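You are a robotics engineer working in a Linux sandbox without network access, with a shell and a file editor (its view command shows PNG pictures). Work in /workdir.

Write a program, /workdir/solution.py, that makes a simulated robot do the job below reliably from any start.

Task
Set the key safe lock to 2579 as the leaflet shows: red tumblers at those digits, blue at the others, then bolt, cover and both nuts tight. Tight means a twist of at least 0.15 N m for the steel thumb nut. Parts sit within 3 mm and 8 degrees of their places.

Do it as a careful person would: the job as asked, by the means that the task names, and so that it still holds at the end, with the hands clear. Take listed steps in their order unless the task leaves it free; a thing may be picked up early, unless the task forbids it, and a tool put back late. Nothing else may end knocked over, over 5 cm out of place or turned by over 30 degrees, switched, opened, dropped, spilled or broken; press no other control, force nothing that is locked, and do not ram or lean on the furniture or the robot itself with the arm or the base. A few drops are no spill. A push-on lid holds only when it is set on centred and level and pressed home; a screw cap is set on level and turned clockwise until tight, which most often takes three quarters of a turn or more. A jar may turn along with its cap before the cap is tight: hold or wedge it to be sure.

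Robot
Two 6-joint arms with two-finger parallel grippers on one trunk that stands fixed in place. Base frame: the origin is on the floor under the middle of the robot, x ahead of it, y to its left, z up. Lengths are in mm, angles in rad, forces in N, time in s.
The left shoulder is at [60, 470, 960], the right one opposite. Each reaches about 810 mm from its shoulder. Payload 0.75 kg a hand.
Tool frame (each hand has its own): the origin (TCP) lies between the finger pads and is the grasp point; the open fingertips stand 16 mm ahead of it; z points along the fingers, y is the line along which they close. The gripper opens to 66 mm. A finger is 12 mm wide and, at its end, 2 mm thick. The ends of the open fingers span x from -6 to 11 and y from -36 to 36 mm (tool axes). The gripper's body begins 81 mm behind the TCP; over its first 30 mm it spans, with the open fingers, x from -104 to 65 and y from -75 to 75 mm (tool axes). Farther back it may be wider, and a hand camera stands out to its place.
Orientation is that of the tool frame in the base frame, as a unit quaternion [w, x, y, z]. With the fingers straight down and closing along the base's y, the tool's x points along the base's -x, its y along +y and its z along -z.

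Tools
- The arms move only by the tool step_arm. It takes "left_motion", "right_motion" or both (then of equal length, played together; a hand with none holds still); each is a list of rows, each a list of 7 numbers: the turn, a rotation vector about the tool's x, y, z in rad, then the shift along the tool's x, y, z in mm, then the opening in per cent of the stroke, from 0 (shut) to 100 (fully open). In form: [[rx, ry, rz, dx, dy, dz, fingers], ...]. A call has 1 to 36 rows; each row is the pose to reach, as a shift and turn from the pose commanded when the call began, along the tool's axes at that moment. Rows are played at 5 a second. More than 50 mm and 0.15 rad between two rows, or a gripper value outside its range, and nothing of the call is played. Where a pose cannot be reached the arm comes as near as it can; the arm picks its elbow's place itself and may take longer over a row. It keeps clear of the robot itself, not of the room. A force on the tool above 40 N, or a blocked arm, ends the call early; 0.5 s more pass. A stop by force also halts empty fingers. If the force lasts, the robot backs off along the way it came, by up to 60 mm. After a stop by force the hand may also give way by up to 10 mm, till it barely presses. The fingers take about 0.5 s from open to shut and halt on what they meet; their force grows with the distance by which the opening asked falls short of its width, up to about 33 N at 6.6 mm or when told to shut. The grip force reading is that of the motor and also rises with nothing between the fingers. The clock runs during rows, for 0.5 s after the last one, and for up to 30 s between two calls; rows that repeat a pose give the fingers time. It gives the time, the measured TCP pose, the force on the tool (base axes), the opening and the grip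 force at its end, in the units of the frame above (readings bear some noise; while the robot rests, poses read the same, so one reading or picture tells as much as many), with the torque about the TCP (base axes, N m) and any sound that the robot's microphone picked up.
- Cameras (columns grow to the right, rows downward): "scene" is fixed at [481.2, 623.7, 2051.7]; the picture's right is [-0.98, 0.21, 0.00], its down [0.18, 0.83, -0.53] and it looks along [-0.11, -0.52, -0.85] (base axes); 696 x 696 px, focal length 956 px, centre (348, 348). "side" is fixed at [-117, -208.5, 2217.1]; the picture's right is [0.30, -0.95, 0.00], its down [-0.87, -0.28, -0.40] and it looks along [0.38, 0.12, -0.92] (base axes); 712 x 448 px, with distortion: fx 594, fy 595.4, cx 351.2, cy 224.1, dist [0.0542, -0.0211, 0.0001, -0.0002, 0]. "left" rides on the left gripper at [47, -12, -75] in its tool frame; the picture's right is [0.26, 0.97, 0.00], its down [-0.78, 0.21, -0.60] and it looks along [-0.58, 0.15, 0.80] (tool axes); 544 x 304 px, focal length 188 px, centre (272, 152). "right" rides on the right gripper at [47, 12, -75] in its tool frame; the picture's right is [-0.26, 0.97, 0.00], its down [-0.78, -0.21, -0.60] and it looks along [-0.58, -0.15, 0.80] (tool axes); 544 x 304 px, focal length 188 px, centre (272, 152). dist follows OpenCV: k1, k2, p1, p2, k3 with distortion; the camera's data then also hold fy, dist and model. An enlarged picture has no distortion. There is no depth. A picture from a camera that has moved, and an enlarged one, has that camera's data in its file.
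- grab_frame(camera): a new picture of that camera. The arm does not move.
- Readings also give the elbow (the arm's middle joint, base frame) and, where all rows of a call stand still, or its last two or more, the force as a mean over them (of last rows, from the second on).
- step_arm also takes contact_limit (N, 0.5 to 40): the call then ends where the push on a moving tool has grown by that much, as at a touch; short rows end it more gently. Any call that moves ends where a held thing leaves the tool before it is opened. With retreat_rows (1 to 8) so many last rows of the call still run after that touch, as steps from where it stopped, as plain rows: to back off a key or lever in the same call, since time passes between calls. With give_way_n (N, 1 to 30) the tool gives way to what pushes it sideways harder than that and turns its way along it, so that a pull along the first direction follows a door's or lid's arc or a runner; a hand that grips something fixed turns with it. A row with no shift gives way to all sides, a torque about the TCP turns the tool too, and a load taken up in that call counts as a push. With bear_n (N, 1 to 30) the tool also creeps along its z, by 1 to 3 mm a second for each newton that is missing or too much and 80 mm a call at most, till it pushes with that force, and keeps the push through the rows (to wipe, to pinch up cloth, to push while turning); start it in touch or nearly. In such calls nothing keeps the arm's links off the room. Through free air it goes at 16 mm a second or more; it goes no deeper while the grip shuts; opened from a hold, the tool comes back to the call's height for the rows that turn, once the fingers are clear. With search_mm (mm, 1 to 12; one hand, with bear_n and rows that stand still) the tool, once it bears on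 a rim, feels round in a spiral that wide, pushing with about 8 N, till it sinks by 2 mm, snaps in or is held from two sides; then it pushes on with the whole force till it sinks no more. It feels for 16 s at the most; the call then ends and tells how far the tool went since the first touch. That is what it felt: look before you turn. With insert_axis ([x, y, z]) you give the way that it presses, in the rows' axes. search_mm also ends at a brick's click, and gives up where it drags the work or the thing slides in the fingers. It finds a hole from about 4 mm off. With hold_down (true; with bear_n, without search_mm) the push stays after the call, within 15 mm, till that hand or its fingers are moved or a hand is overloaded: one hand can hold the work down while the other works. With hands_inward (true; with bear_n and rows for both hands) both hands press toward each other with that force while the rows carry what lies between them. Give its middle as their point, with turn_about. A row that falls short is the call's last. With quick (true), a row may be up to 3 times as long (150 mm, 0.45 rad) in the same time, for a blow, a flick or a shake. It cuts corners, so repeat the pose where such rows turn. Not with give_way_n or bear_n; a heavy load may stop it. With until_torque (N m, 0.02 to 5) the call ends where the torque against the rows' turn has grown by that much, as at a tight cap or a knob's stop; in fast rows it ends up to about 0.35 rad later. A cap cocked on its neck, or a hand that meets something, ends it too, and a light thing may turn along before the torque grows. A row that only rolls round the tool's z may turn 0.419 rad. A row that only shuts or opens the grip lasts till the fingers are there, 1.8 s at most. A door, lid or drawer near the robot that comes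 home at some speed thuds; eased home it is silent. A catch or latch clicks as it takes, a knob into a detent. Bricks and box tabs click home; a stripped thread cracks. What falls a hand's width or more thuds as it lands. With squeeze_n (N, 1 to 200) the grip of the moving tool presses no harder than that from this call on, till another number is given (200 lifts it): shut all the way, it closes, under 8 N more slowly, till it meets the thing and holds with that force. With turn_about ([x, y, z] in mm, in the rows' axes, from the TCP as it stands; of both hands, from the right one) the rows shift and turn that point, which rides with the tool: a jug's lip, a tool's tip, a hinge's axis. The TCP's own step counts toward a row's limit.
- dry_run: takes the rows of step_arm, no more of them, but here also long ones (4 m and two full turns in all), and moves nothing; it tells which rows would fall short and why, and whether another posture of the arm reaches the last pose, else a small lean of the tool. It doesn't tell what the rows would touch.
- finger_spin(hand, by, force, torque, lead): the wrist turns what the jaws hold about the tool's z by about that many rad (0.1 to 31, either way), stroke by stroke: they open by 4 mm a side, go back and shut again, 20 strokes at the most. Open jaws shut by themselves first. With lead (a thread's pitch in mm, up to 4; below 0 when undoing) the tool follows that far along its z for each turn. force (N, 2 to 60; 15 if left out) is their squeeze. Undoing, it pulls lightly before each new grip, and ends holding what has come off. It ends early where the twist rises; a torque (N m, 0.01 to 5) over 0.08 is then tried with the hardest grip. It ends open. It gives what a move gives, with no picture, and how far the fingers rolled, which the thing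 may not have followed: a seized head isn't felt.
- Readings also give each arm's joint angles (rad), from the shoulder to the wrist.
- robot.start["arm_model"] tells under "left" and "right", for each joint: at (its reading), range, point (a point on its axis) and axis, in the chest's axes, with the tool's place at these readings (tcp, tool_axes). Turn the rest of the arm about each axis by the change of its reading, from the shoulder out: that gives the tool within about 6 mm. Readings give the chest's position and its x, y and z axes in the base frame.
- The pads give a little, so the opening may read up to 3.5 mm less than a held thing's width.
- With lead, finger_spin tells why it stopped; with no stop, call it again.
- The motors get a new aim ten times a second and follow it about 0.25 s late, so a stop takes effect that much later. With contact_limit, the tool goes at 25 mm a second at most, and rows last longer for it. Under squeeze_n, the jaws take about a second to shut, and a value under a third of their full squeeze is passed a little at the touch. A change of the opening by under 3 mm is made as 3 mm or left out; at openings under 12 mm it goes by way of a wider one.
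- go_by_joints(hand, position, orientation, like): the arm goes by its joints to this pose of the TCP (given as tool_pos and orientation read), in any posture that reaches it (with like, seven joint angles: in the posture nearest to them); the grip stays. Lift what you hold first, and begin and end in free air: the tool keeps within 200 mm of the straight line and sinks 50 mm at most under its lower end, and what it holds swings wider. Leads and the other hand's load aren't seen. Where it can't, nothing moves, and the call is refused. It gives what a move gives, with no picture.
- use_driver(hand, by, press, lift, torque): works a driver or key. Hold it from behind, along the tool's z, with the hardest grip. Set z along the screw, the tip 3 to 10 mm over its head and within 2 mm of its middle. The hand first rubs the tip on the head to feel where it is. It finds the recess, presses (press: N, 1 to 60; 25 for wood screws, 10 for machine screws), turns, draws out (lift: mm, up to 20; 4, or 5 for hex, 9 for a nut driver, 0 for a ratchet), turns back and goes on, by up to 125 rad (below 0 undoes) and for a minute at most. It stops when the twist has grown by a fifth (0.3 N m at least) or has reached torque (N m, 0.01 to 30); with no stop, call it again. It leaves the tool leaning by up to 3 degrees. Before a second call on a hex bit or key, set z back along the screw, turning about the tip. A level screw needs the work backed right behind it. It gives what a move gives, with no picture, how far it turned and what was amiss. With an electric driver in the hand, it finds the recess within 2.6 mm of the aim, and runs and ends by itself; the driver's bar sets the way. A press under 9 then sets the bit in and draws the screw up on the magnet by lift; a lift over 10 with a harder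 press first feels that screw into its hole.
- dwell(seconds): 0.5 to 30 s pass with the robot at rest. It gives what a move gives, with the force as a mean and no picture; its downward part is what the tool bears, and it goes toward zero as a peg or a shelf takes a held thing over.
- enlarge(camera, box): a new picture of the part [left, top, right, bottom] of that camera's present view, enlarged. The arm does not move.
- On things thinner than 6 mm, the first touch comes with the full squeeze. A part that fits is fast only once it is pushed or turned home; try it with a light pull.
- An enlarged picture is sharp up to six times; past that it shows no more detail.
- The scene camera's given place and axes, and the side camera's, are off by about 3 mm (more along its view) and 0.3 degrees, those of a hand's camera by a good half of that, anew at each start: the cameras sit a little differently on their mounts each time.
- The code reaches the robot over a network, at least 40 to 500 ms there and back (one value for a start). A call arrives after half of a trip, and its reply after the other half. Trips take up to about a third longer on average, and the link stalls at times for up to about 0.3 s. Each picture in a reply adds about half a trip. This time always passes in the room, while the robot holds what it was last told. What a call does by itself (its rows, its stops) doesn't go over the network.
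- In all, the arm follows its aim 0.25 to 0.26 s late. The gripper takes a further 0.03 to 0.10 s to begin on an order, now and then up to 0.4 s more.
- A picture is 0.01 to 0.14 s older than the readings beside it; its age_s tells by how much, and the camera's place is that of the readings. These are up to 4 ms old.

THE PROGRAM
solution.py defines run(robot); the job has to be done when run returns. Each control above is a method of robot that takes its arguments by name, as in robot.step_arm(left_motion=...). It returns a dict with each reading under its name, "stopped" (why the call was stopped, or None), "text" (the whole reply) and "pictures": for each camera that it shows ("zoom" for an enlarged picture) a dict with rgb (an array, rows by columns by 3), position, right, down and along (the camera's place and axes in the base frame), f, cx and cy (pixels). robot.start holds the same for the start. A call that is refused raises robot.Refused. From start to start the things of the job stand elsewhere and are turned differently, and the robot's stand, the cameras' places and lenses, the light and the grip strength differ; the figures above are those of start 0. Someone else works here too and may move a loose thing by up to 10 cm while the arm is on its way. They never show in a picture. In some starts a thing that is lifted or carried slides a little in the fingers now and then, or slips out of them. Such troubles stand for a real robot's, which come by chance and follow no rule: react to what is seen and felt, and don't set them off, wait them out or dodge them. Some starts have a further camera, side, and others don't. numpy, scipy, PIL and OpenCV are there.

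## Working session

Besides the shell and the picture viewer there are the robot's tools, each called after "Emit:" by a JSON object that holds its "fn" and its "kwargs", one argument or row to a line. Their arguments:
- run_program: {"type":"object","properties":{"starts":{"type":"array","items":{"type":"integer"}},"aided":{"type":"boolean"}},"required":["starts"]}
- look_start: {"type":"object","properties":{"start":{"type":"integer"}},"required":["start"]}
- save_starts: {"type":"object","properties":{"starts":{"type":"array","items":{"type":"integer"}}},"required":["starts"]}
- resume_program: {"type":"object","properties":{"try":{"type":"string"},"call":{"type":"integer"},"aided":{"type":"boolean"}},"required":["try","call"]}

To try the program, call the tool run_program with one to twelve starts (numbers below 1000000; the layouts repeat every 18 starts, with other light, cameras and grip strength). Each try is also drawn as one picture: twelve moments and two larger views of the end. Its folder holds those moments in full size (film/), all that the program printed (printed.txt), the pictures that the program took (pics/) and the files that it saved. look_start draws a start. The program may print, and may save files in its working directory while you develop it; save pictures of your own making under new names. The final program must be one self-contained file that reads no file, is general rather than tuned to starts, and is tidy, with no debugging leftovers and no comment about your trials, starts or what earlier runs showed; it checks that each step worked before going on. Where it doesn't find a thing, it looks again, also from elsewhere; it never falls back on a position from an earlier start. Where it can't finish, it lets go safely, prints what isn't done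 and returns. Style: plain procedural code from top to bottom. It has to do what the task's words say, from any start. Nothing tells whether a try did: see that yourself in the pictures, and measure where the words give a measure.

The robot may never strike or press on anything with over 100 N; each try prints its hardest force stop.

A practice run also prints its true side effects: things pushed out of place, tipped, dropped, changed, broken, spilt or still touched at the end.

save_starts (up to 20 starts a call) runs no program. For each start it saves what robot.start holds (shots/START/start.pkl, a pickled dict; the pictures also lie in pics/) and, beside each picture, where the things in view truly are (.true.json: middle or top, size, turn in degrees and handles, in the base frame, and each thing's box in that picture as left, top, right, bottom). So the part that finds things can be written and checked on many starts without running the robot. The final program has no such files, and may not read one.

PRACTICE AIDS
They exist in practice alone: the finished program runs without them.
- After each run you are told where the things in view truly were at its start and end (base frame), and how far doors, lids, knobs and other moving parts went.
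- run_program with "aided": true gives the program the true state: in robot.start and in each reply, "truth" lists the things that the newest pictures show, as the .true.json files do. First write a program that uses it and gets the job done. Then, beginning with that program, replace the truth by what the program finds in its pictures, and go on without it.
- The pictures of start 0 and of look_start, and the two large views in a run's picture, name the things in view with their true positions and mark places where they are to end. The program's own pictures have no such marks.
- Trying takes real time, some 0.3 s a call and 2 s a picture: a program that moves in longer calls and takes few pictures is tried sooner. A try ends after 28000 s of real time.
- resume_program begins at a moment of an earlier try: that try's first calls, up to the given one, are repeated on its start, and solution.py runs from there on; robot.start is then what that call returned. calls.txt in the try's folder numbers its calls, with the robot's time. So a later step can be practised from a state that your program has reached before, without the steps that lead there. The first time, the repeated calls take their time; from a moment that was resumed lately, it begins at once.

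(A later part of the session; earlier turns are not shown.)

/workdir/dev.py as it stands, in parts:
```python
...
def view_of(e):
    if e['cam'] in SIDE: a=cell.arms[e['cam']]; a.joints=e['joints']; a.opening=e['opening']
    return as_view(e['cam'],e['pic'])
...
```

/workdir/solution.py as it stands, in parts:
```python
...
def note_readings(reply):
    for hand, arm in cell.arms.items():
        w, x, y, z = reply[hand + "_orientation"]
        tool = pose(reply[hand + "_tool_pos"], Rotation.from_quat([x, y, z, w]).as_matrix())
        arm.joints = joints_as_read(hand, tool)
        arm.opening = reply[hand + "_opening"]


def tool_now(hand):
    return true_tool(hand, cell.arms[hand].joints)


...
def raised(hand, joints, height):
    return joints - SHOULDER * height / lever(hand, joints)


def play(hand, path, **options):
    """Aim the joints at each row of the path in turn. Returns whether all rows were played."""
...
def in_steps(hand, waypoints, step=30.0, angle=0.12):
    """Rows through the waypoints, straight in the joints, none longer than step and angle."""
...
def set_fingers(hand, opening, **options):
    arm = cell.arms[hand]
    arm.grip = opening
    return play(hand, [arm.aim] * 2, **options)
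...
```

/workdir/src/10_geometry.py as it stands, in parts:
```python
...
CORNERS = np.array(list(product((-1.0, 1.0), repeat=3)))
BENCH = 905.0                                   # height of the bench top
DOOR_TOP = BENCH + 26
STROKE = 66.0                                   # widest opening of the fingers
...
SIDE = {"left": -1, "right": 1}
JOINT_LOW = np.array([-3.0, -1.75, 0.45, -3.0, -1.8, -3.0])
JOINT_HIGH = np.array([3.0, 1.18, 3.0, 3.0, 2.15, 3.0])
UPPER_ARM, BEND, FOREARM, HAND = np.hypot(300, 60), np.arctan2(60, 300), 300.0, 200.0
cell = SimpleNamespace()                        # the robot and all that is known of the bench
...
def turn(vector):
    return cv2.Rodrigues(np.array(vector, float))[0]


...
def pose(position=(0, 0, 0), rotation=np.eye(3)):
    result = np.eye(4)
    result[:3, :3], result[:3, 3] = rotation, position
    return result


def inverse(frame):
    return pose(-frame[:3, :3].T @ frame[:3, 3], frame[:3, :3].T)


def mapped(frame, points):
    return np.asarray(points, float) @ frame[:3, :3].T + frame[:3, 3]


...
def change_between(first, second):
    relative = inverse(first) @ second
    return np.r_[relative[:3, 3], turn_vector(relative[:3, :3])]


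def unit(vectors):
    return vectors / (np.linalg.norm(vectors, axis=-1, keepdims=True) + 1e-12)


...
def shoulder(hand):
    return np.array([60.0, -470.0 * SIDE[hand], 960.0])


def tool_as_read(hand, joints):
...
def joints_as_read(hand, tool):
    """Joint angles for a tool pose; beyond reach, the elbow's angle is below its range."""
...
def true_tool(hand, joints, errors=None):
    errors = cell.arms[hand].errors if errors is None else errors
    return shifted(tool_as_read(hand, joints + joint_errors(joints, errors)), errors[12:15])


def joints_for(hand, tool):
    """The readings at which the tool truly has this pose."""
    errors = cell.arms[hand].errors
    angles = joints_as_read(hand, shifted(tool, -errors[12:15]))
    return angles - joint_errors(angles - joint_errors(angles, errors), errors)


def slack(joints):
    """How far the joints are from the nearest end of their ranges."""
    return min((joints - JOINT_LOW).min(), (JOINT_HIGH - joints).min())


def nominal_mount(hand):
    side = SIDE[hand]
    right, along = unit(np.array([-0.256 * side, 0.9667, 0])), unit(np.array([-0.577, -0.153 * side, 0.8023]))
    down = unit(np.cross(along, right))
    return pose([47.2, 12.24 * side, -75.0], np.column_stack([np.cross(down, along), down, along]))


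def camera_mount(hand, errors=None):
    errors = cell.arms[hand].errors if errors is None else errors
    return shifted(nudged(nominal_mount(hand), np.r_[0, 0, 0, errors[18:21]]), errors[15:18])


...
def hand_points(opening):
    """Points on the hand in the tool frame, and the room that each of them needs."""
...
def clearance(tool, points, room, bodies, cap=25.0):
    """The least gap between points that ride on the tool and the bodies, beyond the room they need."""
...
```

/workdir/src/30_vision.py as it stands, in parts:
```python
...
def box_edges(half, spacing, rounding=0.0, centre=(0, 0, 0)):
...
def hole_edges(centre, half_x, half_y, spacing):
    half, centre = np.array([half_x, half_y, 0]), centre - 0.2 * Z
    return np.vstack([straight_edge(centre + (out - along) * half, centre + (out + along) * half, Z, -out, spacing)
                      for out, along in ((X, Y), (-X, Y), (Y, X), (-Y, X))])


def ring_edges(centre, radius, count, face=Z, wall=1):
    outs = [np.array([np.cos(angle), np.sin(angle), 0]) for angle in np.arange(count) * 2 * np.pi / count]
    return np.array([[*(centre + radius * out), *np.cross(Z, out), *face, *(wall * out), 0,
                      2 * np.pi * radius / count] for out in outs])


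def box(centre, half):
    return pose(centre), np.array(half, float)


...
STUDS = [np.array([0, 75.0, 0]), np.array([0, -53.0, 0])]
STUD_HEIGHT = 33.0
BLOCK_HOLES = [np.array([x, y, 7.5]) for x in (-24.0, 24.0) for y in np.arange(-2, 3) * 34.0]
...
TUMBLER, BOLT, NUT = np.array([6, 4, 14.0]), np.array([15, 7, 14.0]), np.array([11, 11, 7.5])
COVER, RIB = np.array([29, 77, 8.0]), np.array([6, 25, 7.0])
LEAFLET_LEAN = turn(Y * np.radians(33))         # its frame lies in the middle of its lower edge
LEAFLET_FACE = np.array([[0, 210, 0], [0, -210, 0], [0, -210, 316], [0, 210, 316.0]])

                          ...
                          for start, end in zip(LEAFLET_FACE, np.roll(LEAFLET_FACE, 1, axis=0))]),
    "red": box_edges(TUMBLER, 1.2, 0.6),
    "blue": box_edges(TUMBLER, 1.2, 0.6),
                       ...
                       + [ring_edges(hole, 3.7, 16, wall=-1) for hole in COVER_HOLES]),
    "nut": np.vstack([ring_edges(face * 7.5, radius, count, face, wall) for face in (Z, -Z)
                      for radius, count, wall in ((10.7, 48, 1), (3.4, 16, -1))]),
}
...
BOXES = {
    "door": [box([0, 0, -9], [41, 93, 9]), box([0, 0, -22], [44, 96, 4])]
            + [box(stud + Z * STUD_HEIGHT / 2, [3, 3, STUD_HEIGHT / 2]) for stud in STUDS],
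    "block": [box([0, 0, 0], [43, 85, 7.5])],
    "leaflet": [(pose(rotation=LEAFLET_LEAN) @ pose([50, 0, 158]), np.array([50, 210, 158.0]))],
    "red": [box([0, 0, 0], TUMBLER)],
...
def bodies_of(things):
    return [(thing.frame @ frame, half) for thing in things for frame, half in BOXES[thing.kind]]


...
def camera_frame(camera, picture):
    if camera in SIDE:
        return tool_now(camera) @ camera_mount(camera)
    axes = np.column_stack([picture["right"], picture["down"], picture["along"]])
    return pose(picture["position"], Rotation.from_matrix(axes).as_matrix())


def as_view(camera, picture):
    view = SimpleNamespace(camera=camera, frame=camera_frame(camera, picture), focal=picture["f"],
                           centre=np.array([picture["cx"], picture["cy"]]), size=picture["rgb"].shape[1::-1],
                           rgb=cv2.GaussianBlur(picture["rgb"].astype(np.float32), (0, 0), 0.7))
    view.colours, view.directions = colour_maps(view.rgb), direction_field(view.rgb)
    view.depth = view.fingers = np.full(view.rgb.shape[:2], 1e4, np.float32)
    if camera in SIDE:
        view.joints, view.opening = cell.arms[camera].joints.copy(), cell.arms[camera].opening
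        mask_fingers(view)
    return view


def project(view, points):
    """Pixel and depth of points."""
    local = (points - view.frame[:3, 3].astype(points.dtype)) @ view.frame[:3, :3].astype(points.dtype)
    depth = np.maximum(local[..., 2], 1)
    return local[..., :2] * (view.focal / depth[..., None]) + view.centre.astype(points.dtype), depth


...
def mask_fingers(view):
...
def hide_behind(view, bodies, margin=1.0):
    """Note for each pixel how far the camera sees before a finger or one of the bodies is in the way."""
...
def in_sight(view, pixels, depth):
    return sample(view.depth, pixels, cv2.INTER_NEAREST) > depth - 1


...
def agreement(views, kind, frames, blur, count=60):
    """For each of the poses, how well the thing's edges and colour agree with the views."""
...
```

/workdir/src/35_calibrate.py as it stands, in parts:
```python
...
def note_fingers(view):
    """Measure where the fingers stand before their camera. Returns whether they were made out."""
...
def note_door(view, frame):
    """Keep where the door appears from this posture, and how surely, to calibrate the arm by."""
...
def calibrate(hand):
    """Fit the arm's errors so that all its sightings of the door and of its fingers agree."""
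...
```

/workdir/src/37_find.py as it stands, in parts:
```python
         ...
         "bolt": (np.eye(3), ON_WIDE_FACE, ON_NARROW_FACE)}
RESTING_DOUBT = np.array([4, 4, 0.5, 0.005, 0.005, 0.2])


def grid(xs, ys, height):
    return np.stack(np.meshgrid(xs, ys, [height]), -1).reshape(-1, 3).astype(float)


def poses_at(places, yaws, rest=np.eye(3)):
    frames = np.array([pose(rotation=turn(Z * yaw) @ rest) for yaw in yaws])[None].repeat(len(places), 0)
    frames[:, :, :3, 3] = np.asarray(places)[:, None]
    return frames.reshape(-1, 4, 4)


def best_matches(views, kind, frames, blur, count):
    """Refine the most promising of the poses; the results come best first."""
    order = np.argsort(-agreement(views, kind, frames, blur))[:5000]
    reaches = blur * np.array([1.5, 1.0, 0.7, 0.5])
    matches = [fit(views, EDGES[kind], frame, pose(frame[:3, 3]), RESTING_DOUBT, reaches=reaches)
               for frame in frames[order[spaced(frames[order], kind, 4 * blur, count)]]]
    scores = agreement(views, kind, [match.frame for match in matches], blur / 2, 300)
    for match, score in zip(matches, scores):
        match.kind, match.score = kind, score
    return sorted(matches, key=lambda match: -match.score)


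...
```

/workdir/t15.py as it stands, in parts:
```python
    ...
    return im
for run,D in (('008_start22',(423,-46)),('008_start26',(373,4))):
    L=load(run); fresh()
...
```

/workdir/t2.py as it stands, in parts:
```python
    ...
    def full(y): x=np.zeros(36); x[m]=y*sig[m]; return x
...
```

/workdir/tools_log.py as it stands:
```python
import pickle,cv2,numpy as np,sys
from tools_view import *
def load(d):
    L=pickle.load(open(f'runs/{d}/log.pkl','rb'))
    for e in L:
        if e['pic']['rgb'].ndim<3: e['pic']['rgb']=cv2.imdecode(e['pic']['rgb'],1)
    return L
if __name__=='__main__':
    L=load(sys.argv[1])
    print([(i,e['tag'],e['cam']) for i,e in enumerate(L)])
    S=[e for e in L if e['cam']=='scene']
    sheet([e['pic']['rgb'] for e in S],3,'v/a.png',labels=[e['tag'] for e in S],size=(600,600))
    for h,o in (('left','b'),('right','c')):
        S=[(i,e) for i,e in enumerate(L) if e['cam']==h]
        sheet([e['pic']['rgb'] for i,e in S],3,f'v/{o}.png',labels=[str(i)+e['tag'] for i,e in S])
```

View /workdir/v/a.png

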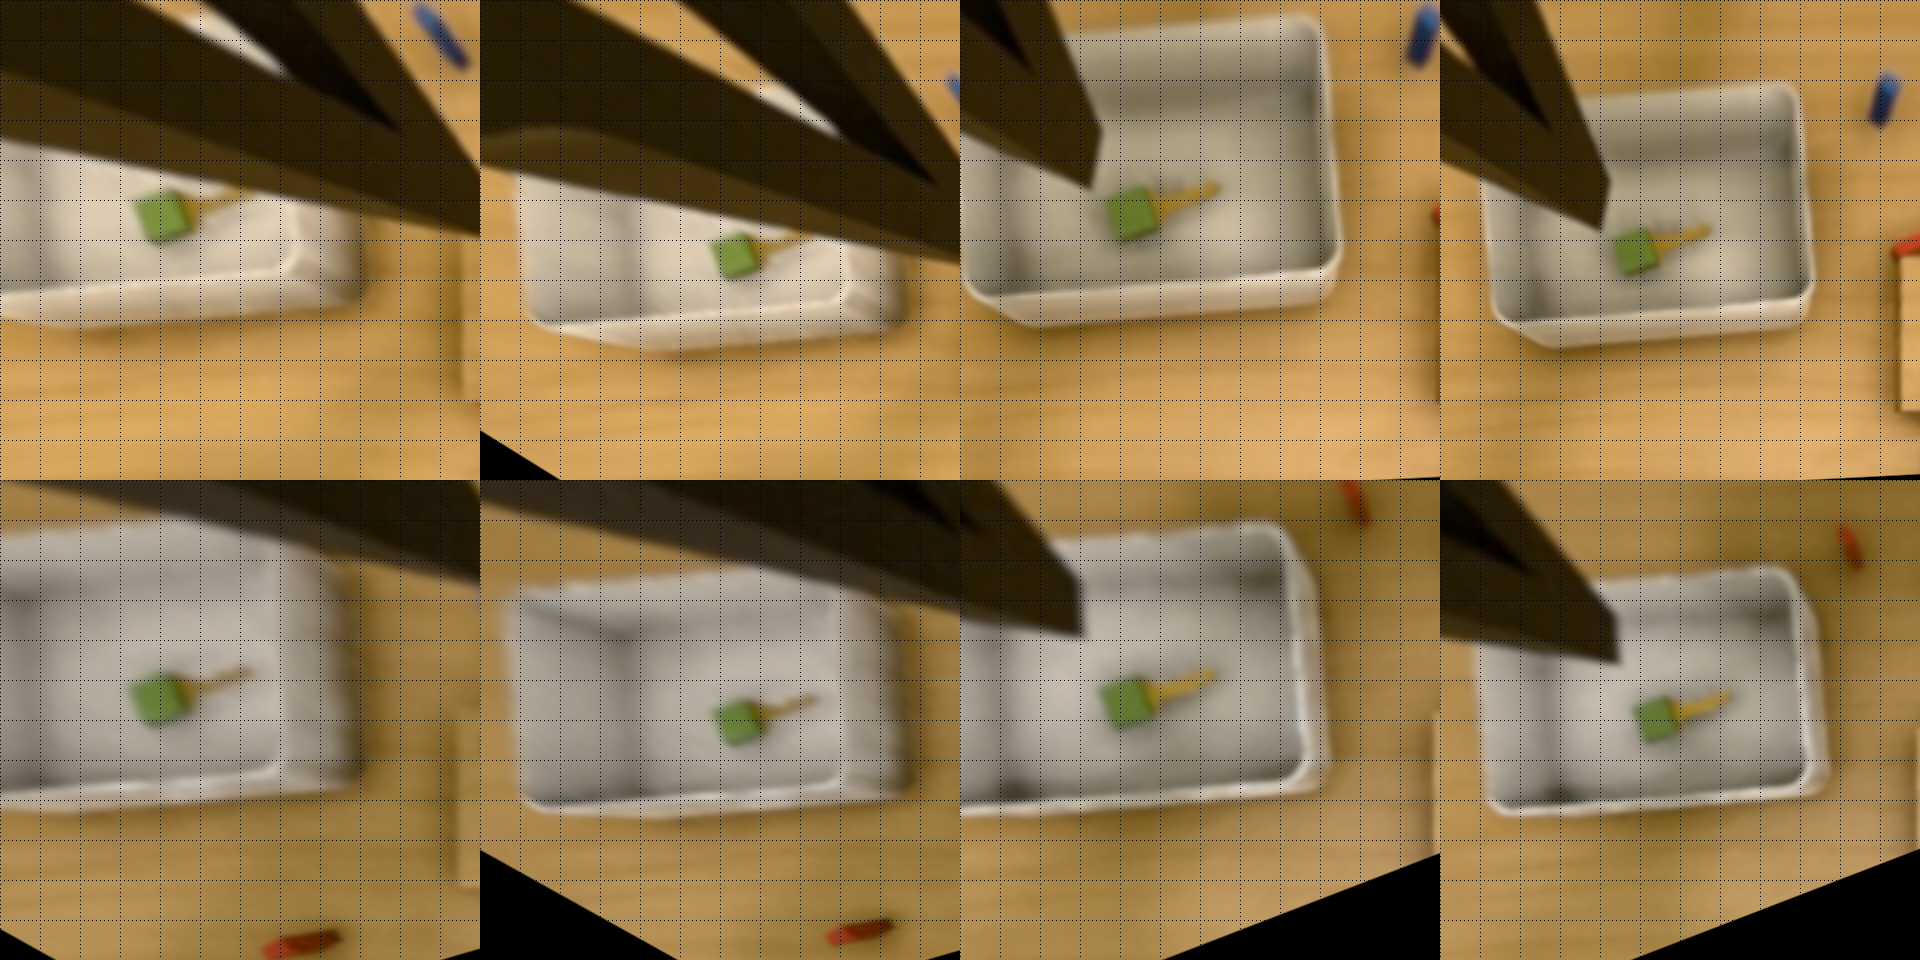

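View /workdir/v/b.png

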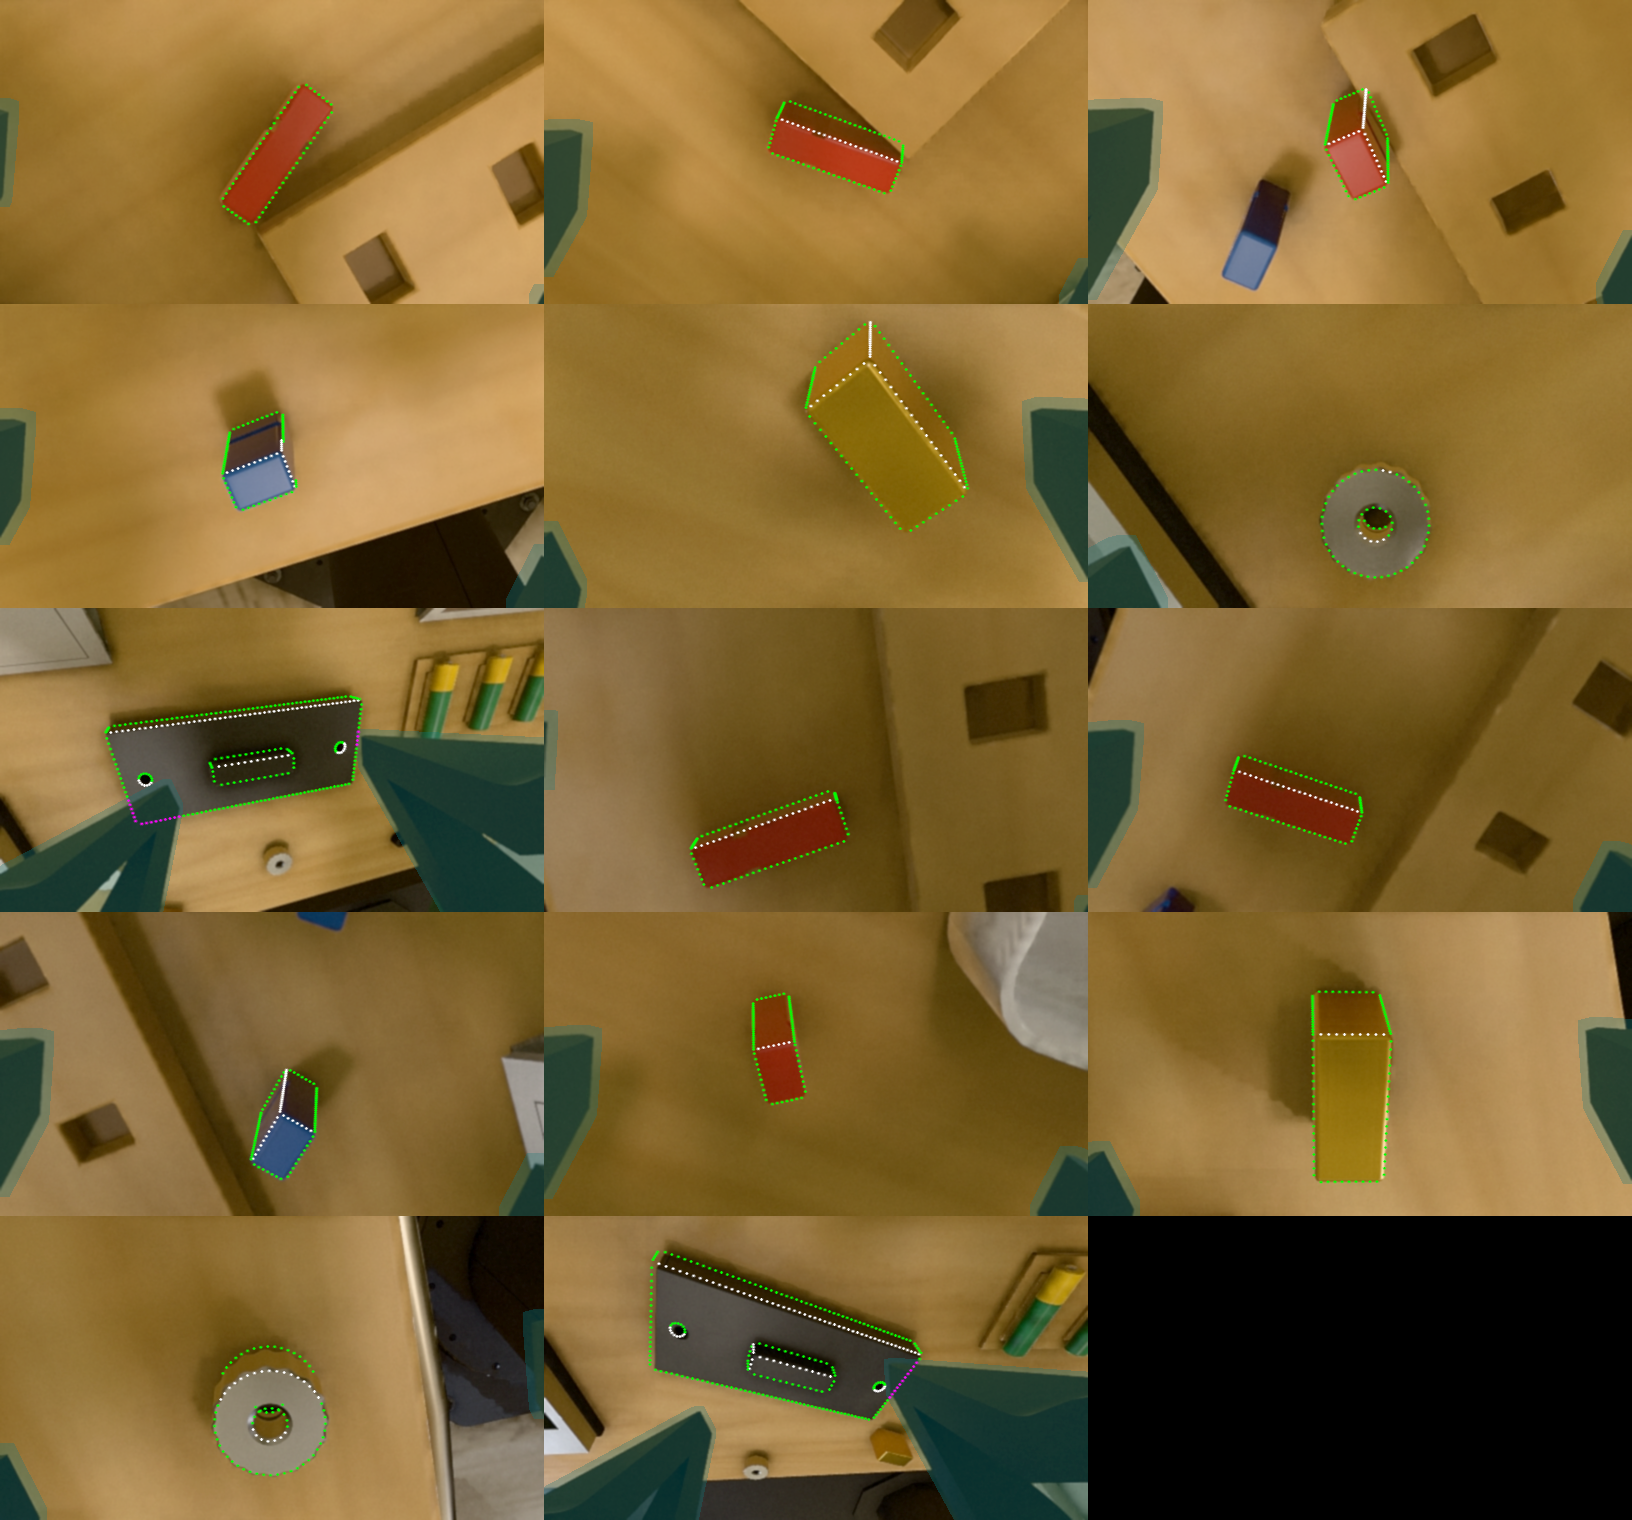

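```bash
cd /workdir; cat > t16.py <<'E'
from dev import *
np.set_printoptions(precision=2,suppress=True,linewidth=190)
D=pickle.load(open('v/doors.pkl','rb')); V=[]
for run,e,f in D:
    v=view_of(e); hide_behind(v,[])
    r=fit([v],EDGES['door'],f,f,np.array([9,9,9,.1,.1,.1]),reaches=(1.5,1,.8))
    v.frame=inverse(r.frame)@v.frame; V.append(v)
def scan(name,E,zs,bodies=[]):
    EDGES['t']=E
    for v in V: hide_behind(v,bodies,0)
    a=agreement(V,'t',[pose([0,0,z]) for z in zs],.1,400); print(name,' '.join('%g:%.2f'%p for p in zip(zs,a)))
for r in(2.3,2.6,3): scan(f'stud{r}',np.vstack([ring_edges(s,r,20) for s in STUDS]),np.arange(27,36,1))
E=box_edges([44,96,4],2,0,[0,0,4]); 
scan('base bottom',E[E[:,2]<.01],np.arange(-32,-22,1),BOXES['door'][:1])
E=box_edges([44,96,4],2,0,[0,0,-4]); scan('base top',E[E[:,2]>-.01],np.arange(-27,-15,1),BOXES['door'][:1])
E=box_edges([41,93,4],2,0,[0,0,4]); scan('body bottom',E[E[:,2]<.01],np.arange(-27,-15,1))
scan('pocket bottom',hole_edges(POCKET+.2*Z,15.4,7.4,1),np.arange(-24,-9,1))
scan('slot bottom',np.vstack([hole_edges(s+.2*Z,6.4,4.4,1) for s in SLOTS.values()]),np.arange(-24,-9,1))
for s in STUDS:
    EDGES['t']=ring_edges(s,2.6,20)
    for v in V: hide_behind(v,[],0)
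    F=poses_at(np.stack(np.meshgrid(np.arange(-1,1.1,.2),np.arange(-1.4,1.5,.2),np.arange(28,35,.25)),-1).reshape(-1,3),[0]); a=agreement(V,'t',F,.1); print(F[a.argmax(),:3,3],a.max())
E
python t16.py
```

```text
stud2.3 27:0.09 28:0.12 29:0.13 30:0.21 31:0.33 32:0.32 33:0.17 34:0.09 35:0.07
stud2.6 27:0.11 28:0.16 29:0.17 30:0.20 31:0.28 32:0.28 33:0.16 34:0.08 35:0.07
stud3 27:0.14 28:0.19 29:0.22 30:0.23 31:0.21 32:0.18 33:0.12 34:0.07 35:0.06
base bottom -32:0.80 -31:0.81 -30:0.82 -29:0.83 -28:0.84 -27:0.87 -26:0.90 -25:0.91 -24:0.91 -23:0.89
base top -27:0.84 -26:0.87 -25:0.89 -24:0.89 -23:0.87 -22:0.83 -21:0.80 -20:0.77 -19:0.75 -18:0.72 -17:0.69 -16:0.67
body bottom -27:0.47 -26:0.45 -25:0.44 -24:0.44 -23:0.47 -22:0.51 -21:0.55 -20:0.59 -19:0.64 -18:0.68 -17:0.69 -16:0.68
pocket bottom -24:0.01 -23:0.02 -22:0.02 -21:0.03 -20:0.04 -19:0.06 -18:0.07 -17:0.08 -16:0.09 -15:0.09 -14:0.08 -13:0.08 -12:0.06 -11:0.04 -10:0.05
slot bottom -24:0.01 -23:0.02 -22:0.03 -21:0.04 -20:0.04 -19:0.05 -18:0.05 -17:0.06 -16:0.06 -15:0.06 -14:0.07 -13:0.08 -12:0.07 -11:0.06 -10:0.06
[ 0.2  -0.4  31.25] 0.3033805141158381
[ 0.4   0.2  31.75] 0.3122716423410636
```

```bash
cd /workdir; python - <<'E'
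s=open('src/10_geometry.py').read()
s=s.replace("DOOR_TOP = BENCH + 26","DOOR_TOP = BENCH + 28")
s=s.replace("JOINT_LOW = np.array([-3.0, -1.75, 0.45, -3.0, -1.8, -3.0])","JOINT_LOW = np.array([-2.0, -1.75, 0.42, -1.9, 0.25, -3.0])").replace("JOINT_HIGH = np.array([3.0, 1.18, 3.0, 3.0, 2.15, 3.0])","JOINT_HIGH = np.array([2.0, 1.18, 2.7, 1.9, 2.15, 3.0])")
open('src/10_geometry.py','w').write(s)
s=open('src/30_vision.py').read()
s=s.replace("STUD_HEIGHT = 33.0","STUD_HEIGHT = 31.0").replace("np.radians(33))","np.radians(30))").replace("-210, 316], [0, 210, 316.0]","-210, 306], [0, 210, 306.0]")
s=s.replace("box([0, 0, -22], [44, 96, 4])","box([0, 0, -23], [44, 96, 5])")
s=s.replace("""pose([50, 0, 158]), np.array([50, 210, 158.0]))],""","""pose([40, 0, 153]), np.array([40, 210, 153.0])),
                box([120, 0, 90], [65, 210, 90])],
    "tray": [box([0, 0, 0], TRAY)],""")
s=s.replace("COVER, RIB = np.array([29, 77, 8.0]), np.array([6, 25, 7.0])","COVER, RIB, TRAY = np.array([29, 77, 8.0]), np.array([6, 25, 7.0]), np.array([60, 80, 22.0])")
s=s.replace("""    "red": box_edges(TUMBLER""","""    "tray": box_edges(TRAY, 8),
    "red": box_edges(TUMBLER""")
s=s.replace("""    "nut": np.vstack([ring_edges(face * 7.5, radius, count, face, wall) for face in (Z, -Z)
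                      for radius, count, wall in ((10.7, 48, 1), (3.4, 16, -1))]),""","""    "nut": np.vstack([ring_edges(7.5 * Z, 10.7, 48), ring_edges(-7.5 * Z, 10.7, 48, -Z),
                      ring_edges(7.5 * Z, 3.7, 20, wall=-1)]),""")
s=s.replace('''def as_view(camera, picture):''','''def take(camera, points=None, margin=0):
    """A new picture, enlarged to the points and a margin of pixels round them."""
    if points is None:
        reply = cell.robot.grab_frame(camera=camera)
    else:
        whole = plain_view(camera)
        pixels = project(whole, points)[0]
        low = np.clip(pixels.min(0) - margin, 0, np.subtract(whole.size, 40))
        high = np.clip(pixels.max(0) + margin, low + 40, whole.size)
        reply = cell.robot.enlarge(camera=camera, box=[float(value) for value in (*low, *high)])
    note_readings(reply)
    return as_view(camera, reply["pictures"][camera if points is None else "zoom"])


def plain_view(camera, picture=None):
    """The geometry of a picture; by default, that of the camera's whole picture from where it is now."""
    picture = picture or cell.robot.start["pictures"][camera]
    return SimpleNamespace(camera=camera, frame=camera_frame(camera, picture), focal=picture["f"],
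                           centre=np.array([picture["cx"], picture["cy"]]), size=picture["rgb"].shape[1::-1])


def as_view(camera, picture):''')
a=s.index("    view = SimpleNamespace(camera=camera, frame=camera_frame(camera, picture), focal=picture[\"f\"],\n                           centre=np.array([picture[\"cx\"], picture[\"cy\"]]), size=picture[\"rgb\"].shape[1::-1],\n")
b=s.index("    view.colours, view.directions")
s=s[:a]+"""    view = plain_view(camera, picture)
    view.rgb = cv2.GaussianBlur(picture["rgb"].astype(np.float32), (0, 0), 0.7)
"""+s[b:]
open('src/30_vision.py','w').write(s)
E
cat > src/40_travel.py <<'E'


# ---------------------------------------------------------------- keeping clear

BENCH_BODY = box([600, 0, BENCH - 53], [500, 1500, 50])
LOW_THINGS = box([600, 0, BENCH], [500, 1500, 32])      # stands for whatever may lie about unseen
FINGERS_DOWN = np.diag([-1.0, 1.0, -1.0])


def obstacles(*but):
    return [BENCH_BODY] + bodies_of(thing for thing in cell.things if not any(thing is other for other in but))


def surface_points(kind):
    shares = np.array([p for p in product((-1, -0.5, 0, 0.5, 1), repeat=3) if abs(p[0]) + abs(p[1]) + abs(p[2]) >= 2])
    return np.vstack([mapped(frame, shares * half) for frame, half in BOXES[kind]])


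def riding_points(hand):
    """The points of the hand and of what it holds, with the room that they need."""
    arm = cell.arms[hand]
    points, room = hand_points(max(arm.opening, arm.grip))
    if arm.held:
        load = mapped(arm.hold, surface_points(arm.held.kind))
        points, room = np.vstack([points, load]), np.r_[room, np.zeros(len(load))]
    return points, room


def travel(hand, goal):
    """Rise, cross over all things and come down to the goal. Returns whether the hand got there."""
    arm = cell.arms[hand]
    other = "left" if hand == "right" else "right"
    if not cell.arms[other].parked and goal is not arm.parking:
        park(other)
    points, room = riding_points(hand)
    bodies = obstacles(arm.held) + [LOW_THINGS]

    def gap(joints):
        return clearance(true_tool(hand, joints), points, room, bodies)

    lifts = [next((lift for lift in range(0, 200, 8) if gap(raised(hand, joints, lift)) >= 20), 0)
             for joints in (arm.aim, goal)]
    for extra in (0, 15, 35, 60, 100, 150, 220):
        start, end = raised(hand, arm.aim, lifts[0] + extra), raised(hand, goal, lifts[1] + extra)
        if all(gap(joints) >= 16 for joints in in_steps(hand, [start, end], 12, 0.06)):
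            arm.parked = False
            return play(hand, in_steps(hand, [arm.aim, start, start, end, end], 40) + in_steps(hand, [end, goal], 15)
                        + [goal])
    return False


def park(hand):
    cell.arms[hand].parked = travel(hand, cell.arms[hand].parking)


# ---------------------------------------------------------------- looking from several sides

def viewpoints(hand, target, distance):
    """Postures in free air from which the hand's camera looks down on the target from this distance."""
    points, room = hand_points(STROKE)
    bodies = obstacles() + [LOW_THINGS]
    leans = [np.zeros(3)] + [turn(Z * way) @ X * lean for way in np.arange(8) * np.pi / 4 for lean in (0.35, 0.75)]
    found = []
    for yaw, lean, aside in product(np.arange(10) * np.pi / 5, leans, (0.22, 0.55)):
        rotation = turn(lean) @ turn(Z * yaw) @ FINGERS_DOWN
        sight = unit(np.array([-aside, -0.08 * SIDE[hand], 1]))
        tool = pose(target - rotation @ (nominal_mount(hand)[:3, 3] + distance * sight), rotation)
        joints = joints_for(hand, tool)
        if (rotation @ sight)[2] < -0.7 and slack(joints) > 0.03 and clearance(tool, points, room, bodies, 35) > 30:
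            found.append(joints)
    return found


def tour(hand, places, distance, count):
    """Yield views of the places from postures that differ well and together show the most of them."""
    if cell.arms[hand].grip < STROKE:
        set_fingers(hand, STROKE)
    probe, options = plain_view(hand), []
    probe.opening, probe.fingers = STROKE, np.full(probe.size[::-1], 1e4, np.float32)
    mask_fingers(probe)
    probe.depth = cv2.erode(probe.fingers, np.ones((9, 9), np.uint8))
    for joints in viewpoints(hand, places.mean(0), distance):
        probe.frame = true_tool(hand, joints) @ camera_mount(hand)
        options.append((joints, in_sight(probe, *project(probe, places[None]))[0], probe.frame[:3, 3]))
    times_seen, used = np.zeros(len(places)), []

    def worth(option):
        joints, visible, eye = option
        novelty = min([np.linalg.norm(eye - other[2]) / distance + np.abs(joints - other[0]).sum() / 8
                       for other in used], default=1)
        return (visible * 0.5 ** times_seen).sum() * novelty / (8 + np.abs(joints - cell.arms[hand].aim).max())

    while options and len(used) < count:
        best = options.pop(int(np.argmax([worth(option) for option in options])))
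        if best[1].any() and travel(hand, best[0]):
            used.append(best)
            times_seen += best[1]
            yield take(hand, places[best[1]], 12)
E
cat > src/45_survey.py <<'E'


# ---------------------------------------------------------------- the survey

PARTS = {"red": 4, "blue": 6, "bolt": 1, "cover": 1, "nut": 2}
WORK_AREA = (-130, 200), (-400, 440)                    # round the door, in its frame


def thing(kind, frame):
    return SimpleNamespace(kind=kind, frame=frame, seated=False)


def find_door():
    """Find the door in the scene camera's picture; its place anchors everything else."""
    view = take("scene")
    places = grid(np.arange(250, 650, 3), np.arange(-450, 300, 3), DOOR_TOP)
    rough = best_matches([view], "door", poses_at(places, (-0.06, 0, 0.06)), 2.0, 8, height_doubt=0.01)[0]
    close = take("scene", mapped(rough.frame, CORNERS * [70, 130, 0]))
    shifts = mapped(rough.frame, grid(np.arange(-10, 11), np.arange(-50, 51), 0))
    found = best_matches([close], "door", poses_at(shifts, [yaw_of(rough.frame)]), 1.0, 5, height_doubt=0.01)[0]
    cell.door = thing("door", pose([*found.frame[:2, 3], DOOR_TOP], turn(Z * yaw_of(found.frame))))
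    cell.things = [cell.door]
    print("door", cell.door.frame[:3, 3], found.score, found.share)
    for ys in (np.arange(-150, 200, 5), np.arange(-750, -520, 5)):
        places = mapped(cell.door.frame, grid(np.arange(60, 200, 5), ys, BENCH - DOOR_TOP))
        board = best_matches([view], "leaflet", poses_at(places, np.arange(-0.12, 0.13, 0.04)), 4, 6, 0.01)[0]
        print("leaflet", board.frame[:3, 3] - cell.door.frame[:3, 3], yaw_of(board.frame), board.score, board.share)
        cell.things.append(thing("leaflet", board.frame))
    return found.share > 0.7


def learn_arm(hand):
    """Calibrate an arm on its own fingers and on the door, seen from several sides."""
    arm = cell.arms[hand]
    note_fingers(take(hand, mapped(tool_now(hand), FINGER_ENDS), 40))
    calibrate(hand)
    places = mapped(cell.door.frame, grid(np.linspace(-55, 55, 7), np.linspace(-105, 105, 13), 0))
    for view in tour(hand, places, 200, 6):
        hide_behind(view, [])
        doubt = np.array([7, 7, 7, 0.07, 0.07, 0.07]) / (1 + min(2, len(arm.sightings)))
        found = locate([view], "door", cell.door.frame, view.frame, doubt, 2.5, 6)
        print(hand, "door view", found.share, found.length, found.change)
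        if found.share > 0.75:
            note_door(view, found.frame)
            calibrate(hand)
    return len(arm.sightings) >= 3


def bench_places(xs, ys, step):
    """Places on the bench round the door, but for those under the leaflets."""
    places = mapped(cell.door.frame, grid(np.arange(*xs, step), np.arange(*ys, step), BENCH - DOOR_TOP))
    for board in (thing for thing in cell.things if thing.kind == "leaflet"):
        local = mapped(inverse(board.frame), places)
        places = places[(local[:, 0] < 0) | (np.abs(local[:, 1]) > 210)]
    return places


def nearer_hand(place):
    return min(SIDE, key=lambda hand: np.linalg.norm(place - shoulder(hand)))
E
python - <<'E'
s=open('/workdir/src/37_find.py').read()
s=s.replace("def best_matches(views, kind, frames, blur, count):","def best_matches(views, kind, frames, blur, count, height_doubt=0.7):")
s=s.replace("RESTING_DOUBT = np.array([4, 4, 0.5, 0.005, 0.005, 0.2])\n","")
s=s.replace("    reaches = blur * np.array([1.5, 1.0, 0.7, 0.5])\n","    doubt, reaches = np.array([4, 4, height_doubt, 0.002, 0.002, 0.2]), blur * np.array([1.5, 1.0, 0.7, 0.5])\n").replace("RESTING_DOUBT","doubt")
s=s.replace("def grid(","def yaw_of(frame):\n    return np.arctan2(frame[1, 0], frame[0, 0])\n\n\ndef grid(")
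open('/workdir/src/37_find.py','w').write(s)
E
cat > exp/harness.py <<'E'


# ======== practice harness
import pickle, time as _time, traceback
np.set_printoptions(precision=2, suppress=True, linewidth=170)
LOG = []
class Spy:
    def __init__(s, robot): s.robot, s.start, s.Refused, s.n, s.truth, s.t = robot, robot.start, robot.Refused, 0, {}, 0
    def __getattr__(s, name):
        def call(**k):
            r = getattr(s.robot, name)(**k); s.n += 1; s.t = r.get('time', s.t); s.last = r
            if r.get('pictures'): s.truth = r.get('truth') or []
            if r.get('stopped') or 'sound' in r['text']: print('   [%d] %s' % (s.n, name), r.get('stopped'), [l for l in r['text'].split('\n') if 'sound' in l])
            LOG.append(dict(what='call', n=s.n, name=name, args=k, reply={a: b for a, b in r.items() if a not in ('pictures', 'truth')}, aims={h: a.aim.copy() for h, a in cell.arms.items()}))
            return r
        return call
_as_view = as_view
def as_view(camera, picture):
    v = _as_view(camera, picture); q = dict(picture); q['rgb'] = cv2.imencode('.png', picture['rgb'])[1]; a = cell.arms.get(camera)
    v.id = cell.robot.n
    LOG.append(dict(what='view', n=v.id, tag=traceback.extract_stack()[-3].name + '/' + traceback.extract_stack()[-4].name, cam=camera, pic=q, frame=v.frame, truth=cell.robot.truth, joints=a and a.joints.copy(), opening=a and a.opening, errors=a and a.errors.copy(),
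                    things=[dict(vars(t)) for t in getattr(cell, 'things', [])], held=a and a.held and (a.held.kind, a.hold.copy())))
    return v
_locate = locate
def locate(views, kind, expected, about, doubt, *a, **k):
    r = _locate(views, kind, expected, about, doubt, *a, **k)
    LOG.append(dict(what='fit', n=views[0].id, kind=kind, expected=expected, about=about, doubt=doubt, frame=r.frame, share=r.share, length=r.length))
    return r
def save_state(name):
    pickle.dump({k: v for k, v in vars(cell).items() if k != 'robot'}, open(name, 'wb'))
_run = run
def run(robot):
    try: _run(Spy(robot))
    except Exception: print(traceback.format_exc())
    finally:
        pickle.dump(LOG, open('log.pkl', 'wb')); save_state('state.pkl'); print('calls', cell.robot.n, 'time', cell.robot.t)
E
cat > exp/s1.py <<'E'


def run(robot):
    cell.robot, cell.things = robot, []
    cell.arms = {hand: SimpleNamespace(errors=np.zeros(21), sightings=[], finger_ends=None, grip=STROKE, held=None,
                                       parked=False) for hand in SIDE}
    note_readings(robot.start)
    for hand, arm in cell.arms.items():
        arm.aim = arm.joints.copy()
        arm.parking = joints_as_read(hand, pose([250, -470 * SIDE[hand], 1100], FINGERS_DOWN))
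    for hand in SIDE:
        park(hand)
    find_door()
    for hand in ("right", "left"):
        learn_arm(hand)
        for y in range(-400, 440, 210):
            places = bench_places(WORK_AREA[0], (y, y + 211), 15) + 15 * Z
            if nearer_hand(places.mean(0)) == hand:
                for view in tour(hand, places, 260, 3): pass
E
cat > mk.sh <<'E'
#!/bin/bash
cat src/*.py "$@" > solution.py; python -m pyflakes solution.py 2>/dev/null | head; python -c "import ast;ast.parse(open('solution.py').read())"; wc -l solution.py
E
chmod +x mk.sh; ./mk.sh exp/s1.py exp/harness.py
```

```text
885 solution.py
```

Emit:
{"fn": "run_program", "kwargs": {
  "starts": [3],
  "aided": true
}}

```text
start 3: the program ran to its end; ended at 8 s after 3 calls; force stops 0; side effects: none; picture: runs/009_start3/film.png
truly, at the start (base frame, mm): blue tumbler middle [347.0, 28.0, 919.0], turned 0.0 degrees; red tumbler middle [420.0, 141.0, 919.0], turned 171.0 degrees; blue tumbler middle [289.0, -31.0, 919.0], turned -149.0 degrees; blue tumbler middle [318.0, 223.0, 925.0], turned -85.0 degrees; red tumbler middle [274.0, 136.0, 919.0], turned -116.0 degrees; blue tumbler middle [424.0, 105.0, 919.0], turned 96.0 degrees; red tumbler middle [418.0, 69.0, 919.0], turned 177.0 degrees; blue tumbler middle [306.0, 16.0, 919.0], turned 92.0 degrees; red tumbler middle [320.0, 189.0, 925.0], turned -85.0 degrees; blue tumbler middle [371.0, 159.0, 925.0], turned -85.0 degrees; brass latch bolt middle [298.0, -363.0, 919.0], turned 133.0 degrees; black lock cover middle [390.0, -307.0, 920.0], turned -86.0 degrees; steel thumb nut middle [283.0, -190.0, 912.0], turned -100.0 degrees; steel thumb nut middle [304.0, -312.0, 912.0], turned -2.0 degrees;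 key safe door middle [373.0, -96.0, 934.0], turned -90.0 degrees; tumbler block middle [347.0, 157.0, 912.0], turned -85.0 degrees
truly, at the end (base frame, mm): blue tumbler middle [347.0, 28.0, 919.0], turned 0.0 degrees; red tumbler middle [420.0, 141.0, 919.0], turned 171.0 degrees; blue tumbler middle [289.0, -31.0, 919.0], turned -149.0 degrees; blue tumbler middle [318.0, 223.0, 925.0], turned -85.0 degrees; red tumbler middle [274.0, 136.0, 919.0], turned -116.0 degrees; blue tumbler middle [424.0, 105.0, 919.0], turned 96.0 degrees; red tumbler middle [418.0, 69.0, 919.0], turned 177.0 degrees; blue tumbler middle [306.0, 16.0, 919.0], turned 92.0 degrees; red tumbler middle [320.0, 189.0, 925.0], turned -85.0 degrees; blue tumbler middle [371.0, 159.0, 925.0], turned -85.0 degrees; brass latch bolt middle [298.0, -363.0, 919.0], turned 133.0 degrees; black lock cover middle [390.0, -307.0, 920.0], turned -86.0 degrees; steel thumb nut middle [283.0, -190.0, 912.0], turned -100.0 degrees; steel thumb nut middle [304.0, -312.0, 912.0], turned -2.0 degrees; rubber grommet middle [300.0, -483.0, 910.0], turned -90.0 degrees; rubber grommet middle [300.0, -528.0, 910.0], turned -90.0 degrees
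Traceback (most recent call last):
  File "solution.py", line 882, in run
    try: _run(Spy(robot))
         ~~~~^^^^^^^^^^^^
  File "solution.py", line 843, in run
    find_door()
    ~~~~~~~~~^^
  File "solution.py", line 786, in find_door
    view = take("scene")
  File "solution.py", line 347, in take
    note_readings(reply)
    ~~~~~~~~~~~~~^^^^^^^
  File "solution.py", line 184, in note_readings
    w, x, y, z = reply[hand + "_orientation"]
                 ~~~~~^^^^^^^^^^^^^^^^^^^^^^^
KeyError: 'left_orientation'

calls 3 time 8.2
```

```bash
cd /workdir; cat > t17.py <<'E'
from dev import *
np.set_printoptions(precision=2,suppress=True,linewidth=190)
L=load('008_start22'); print({k:v for k,v in L[8]['pic'].items() if k!='rgb'})
for h in SIDE:
    M=[]
    for e in L:
        if e['cam']==h:
            p=e['pic']; C=camera_frame('scene',p); M.append(change_between(nominal_mount(h),inverse(tool_as_read(h,e['joints']))@C)*[1,1,1,1e3,1e3,1e3])
    print(np.array(M))
E
python t17.py
```

```text
{'position': array([ 377.8,  -20.3, 1065.2]), 'right': array([-0.88, -0.47, -0.02]), 'down': array([-0.45,  0.83,  0.33]), 'along': array([-0.14,  0.3 , -0.94]), 'f': 230.3, 'cx': 257.1, 'cy': 186.6, 'age_s': 0.105}
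[[-0.18  0.45  0.35  0.06 -0.78 -0.93]
 [-0.32  0.6   0.3  -0.3  -0.46  0.6 ]
 [-1.04  0.15  0.18  1.22 -0.9  -0.42]
 [-0.75  0.02 -0.1  -0.76 -0.66 -0.69]
 [ 0.26  0.51  0.17  0.95 -0.56  1.45]
 [-0.95  0.32  0.48 -0.68  1.02 -0.65]
 [ 0.4  -0.2   0.1  -0.61 -0.22 -0.25]
 [ 0.19  0.03  0.19 -0.21 -0.68  0.31]
 [-0.62 -0.54 -0.27  1.53 -0.01  1.  ]
 [-0.55  0.59  0.27 -0.3  -0.52  1.73]
 [-0.55  0.59  0.27 -0.32 -0.44  1.76]
 [ 0.12  0.38  0.17  0.06 -2.1   1.29]
 [ 0.22  0.39  0.17 -0.04 -2.53  2.09]
 [-0.81 -0.02 -0.5   0.92 -0.6   0.64]
 [-0.47  0.49  0.65 -0.14 -1.34  1.35]
 [ 0.41 -0.37 -0.31 -0.07  0.98  0.19]
 [-0.98 -0.17 -0.32  1.66  0.71 -0.5 ]]
[[-0.17 -0.31 -0.2  -0.51  0.88 -1.55]
 [-0.14 -0.4  -0.17 -0.43  0.47 -0.62]
 [ 0.69  0.67  0.02  1.04 -0.09  0.61]
 [ 0.01 -0.22 -0.47  1.29 -0.58  0.67]
 [ 0.35  0.63  0.32  0.42  1.54  0.3 ]
 [-0.24  0.43  0.28  0.36  0.92  1.86]
 [ 0.92 -0.24 -0.45 -0.68 -0.21  0.98]
 [ 0.53 -0.21 -0.63 -0.54  0.25 -0.77]
 [-0.36 -0.17 -0.16 -0.2   1.53  0.75]
 [-0.2  -0.54 -0.16 -1.67  0.23 -1.05]
 [-0.2  -0.54 -0.16 -1.67  0.23 -1.05]
 [-0.16 -0.41 -0.41 -1.38  1.26 -0.85]
 [-0.16 -0.41 -0.41 -1.38  1.24 -0.81]
 [ 0.4  -0.34 -0.42  0.81 -0.17 -0.06]
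 [ 0.62  0.48 -0.04  1.96 -0.1   0.02]
 [ 0.63  0.51  0.3   1.41  0.22  0.02]]
```

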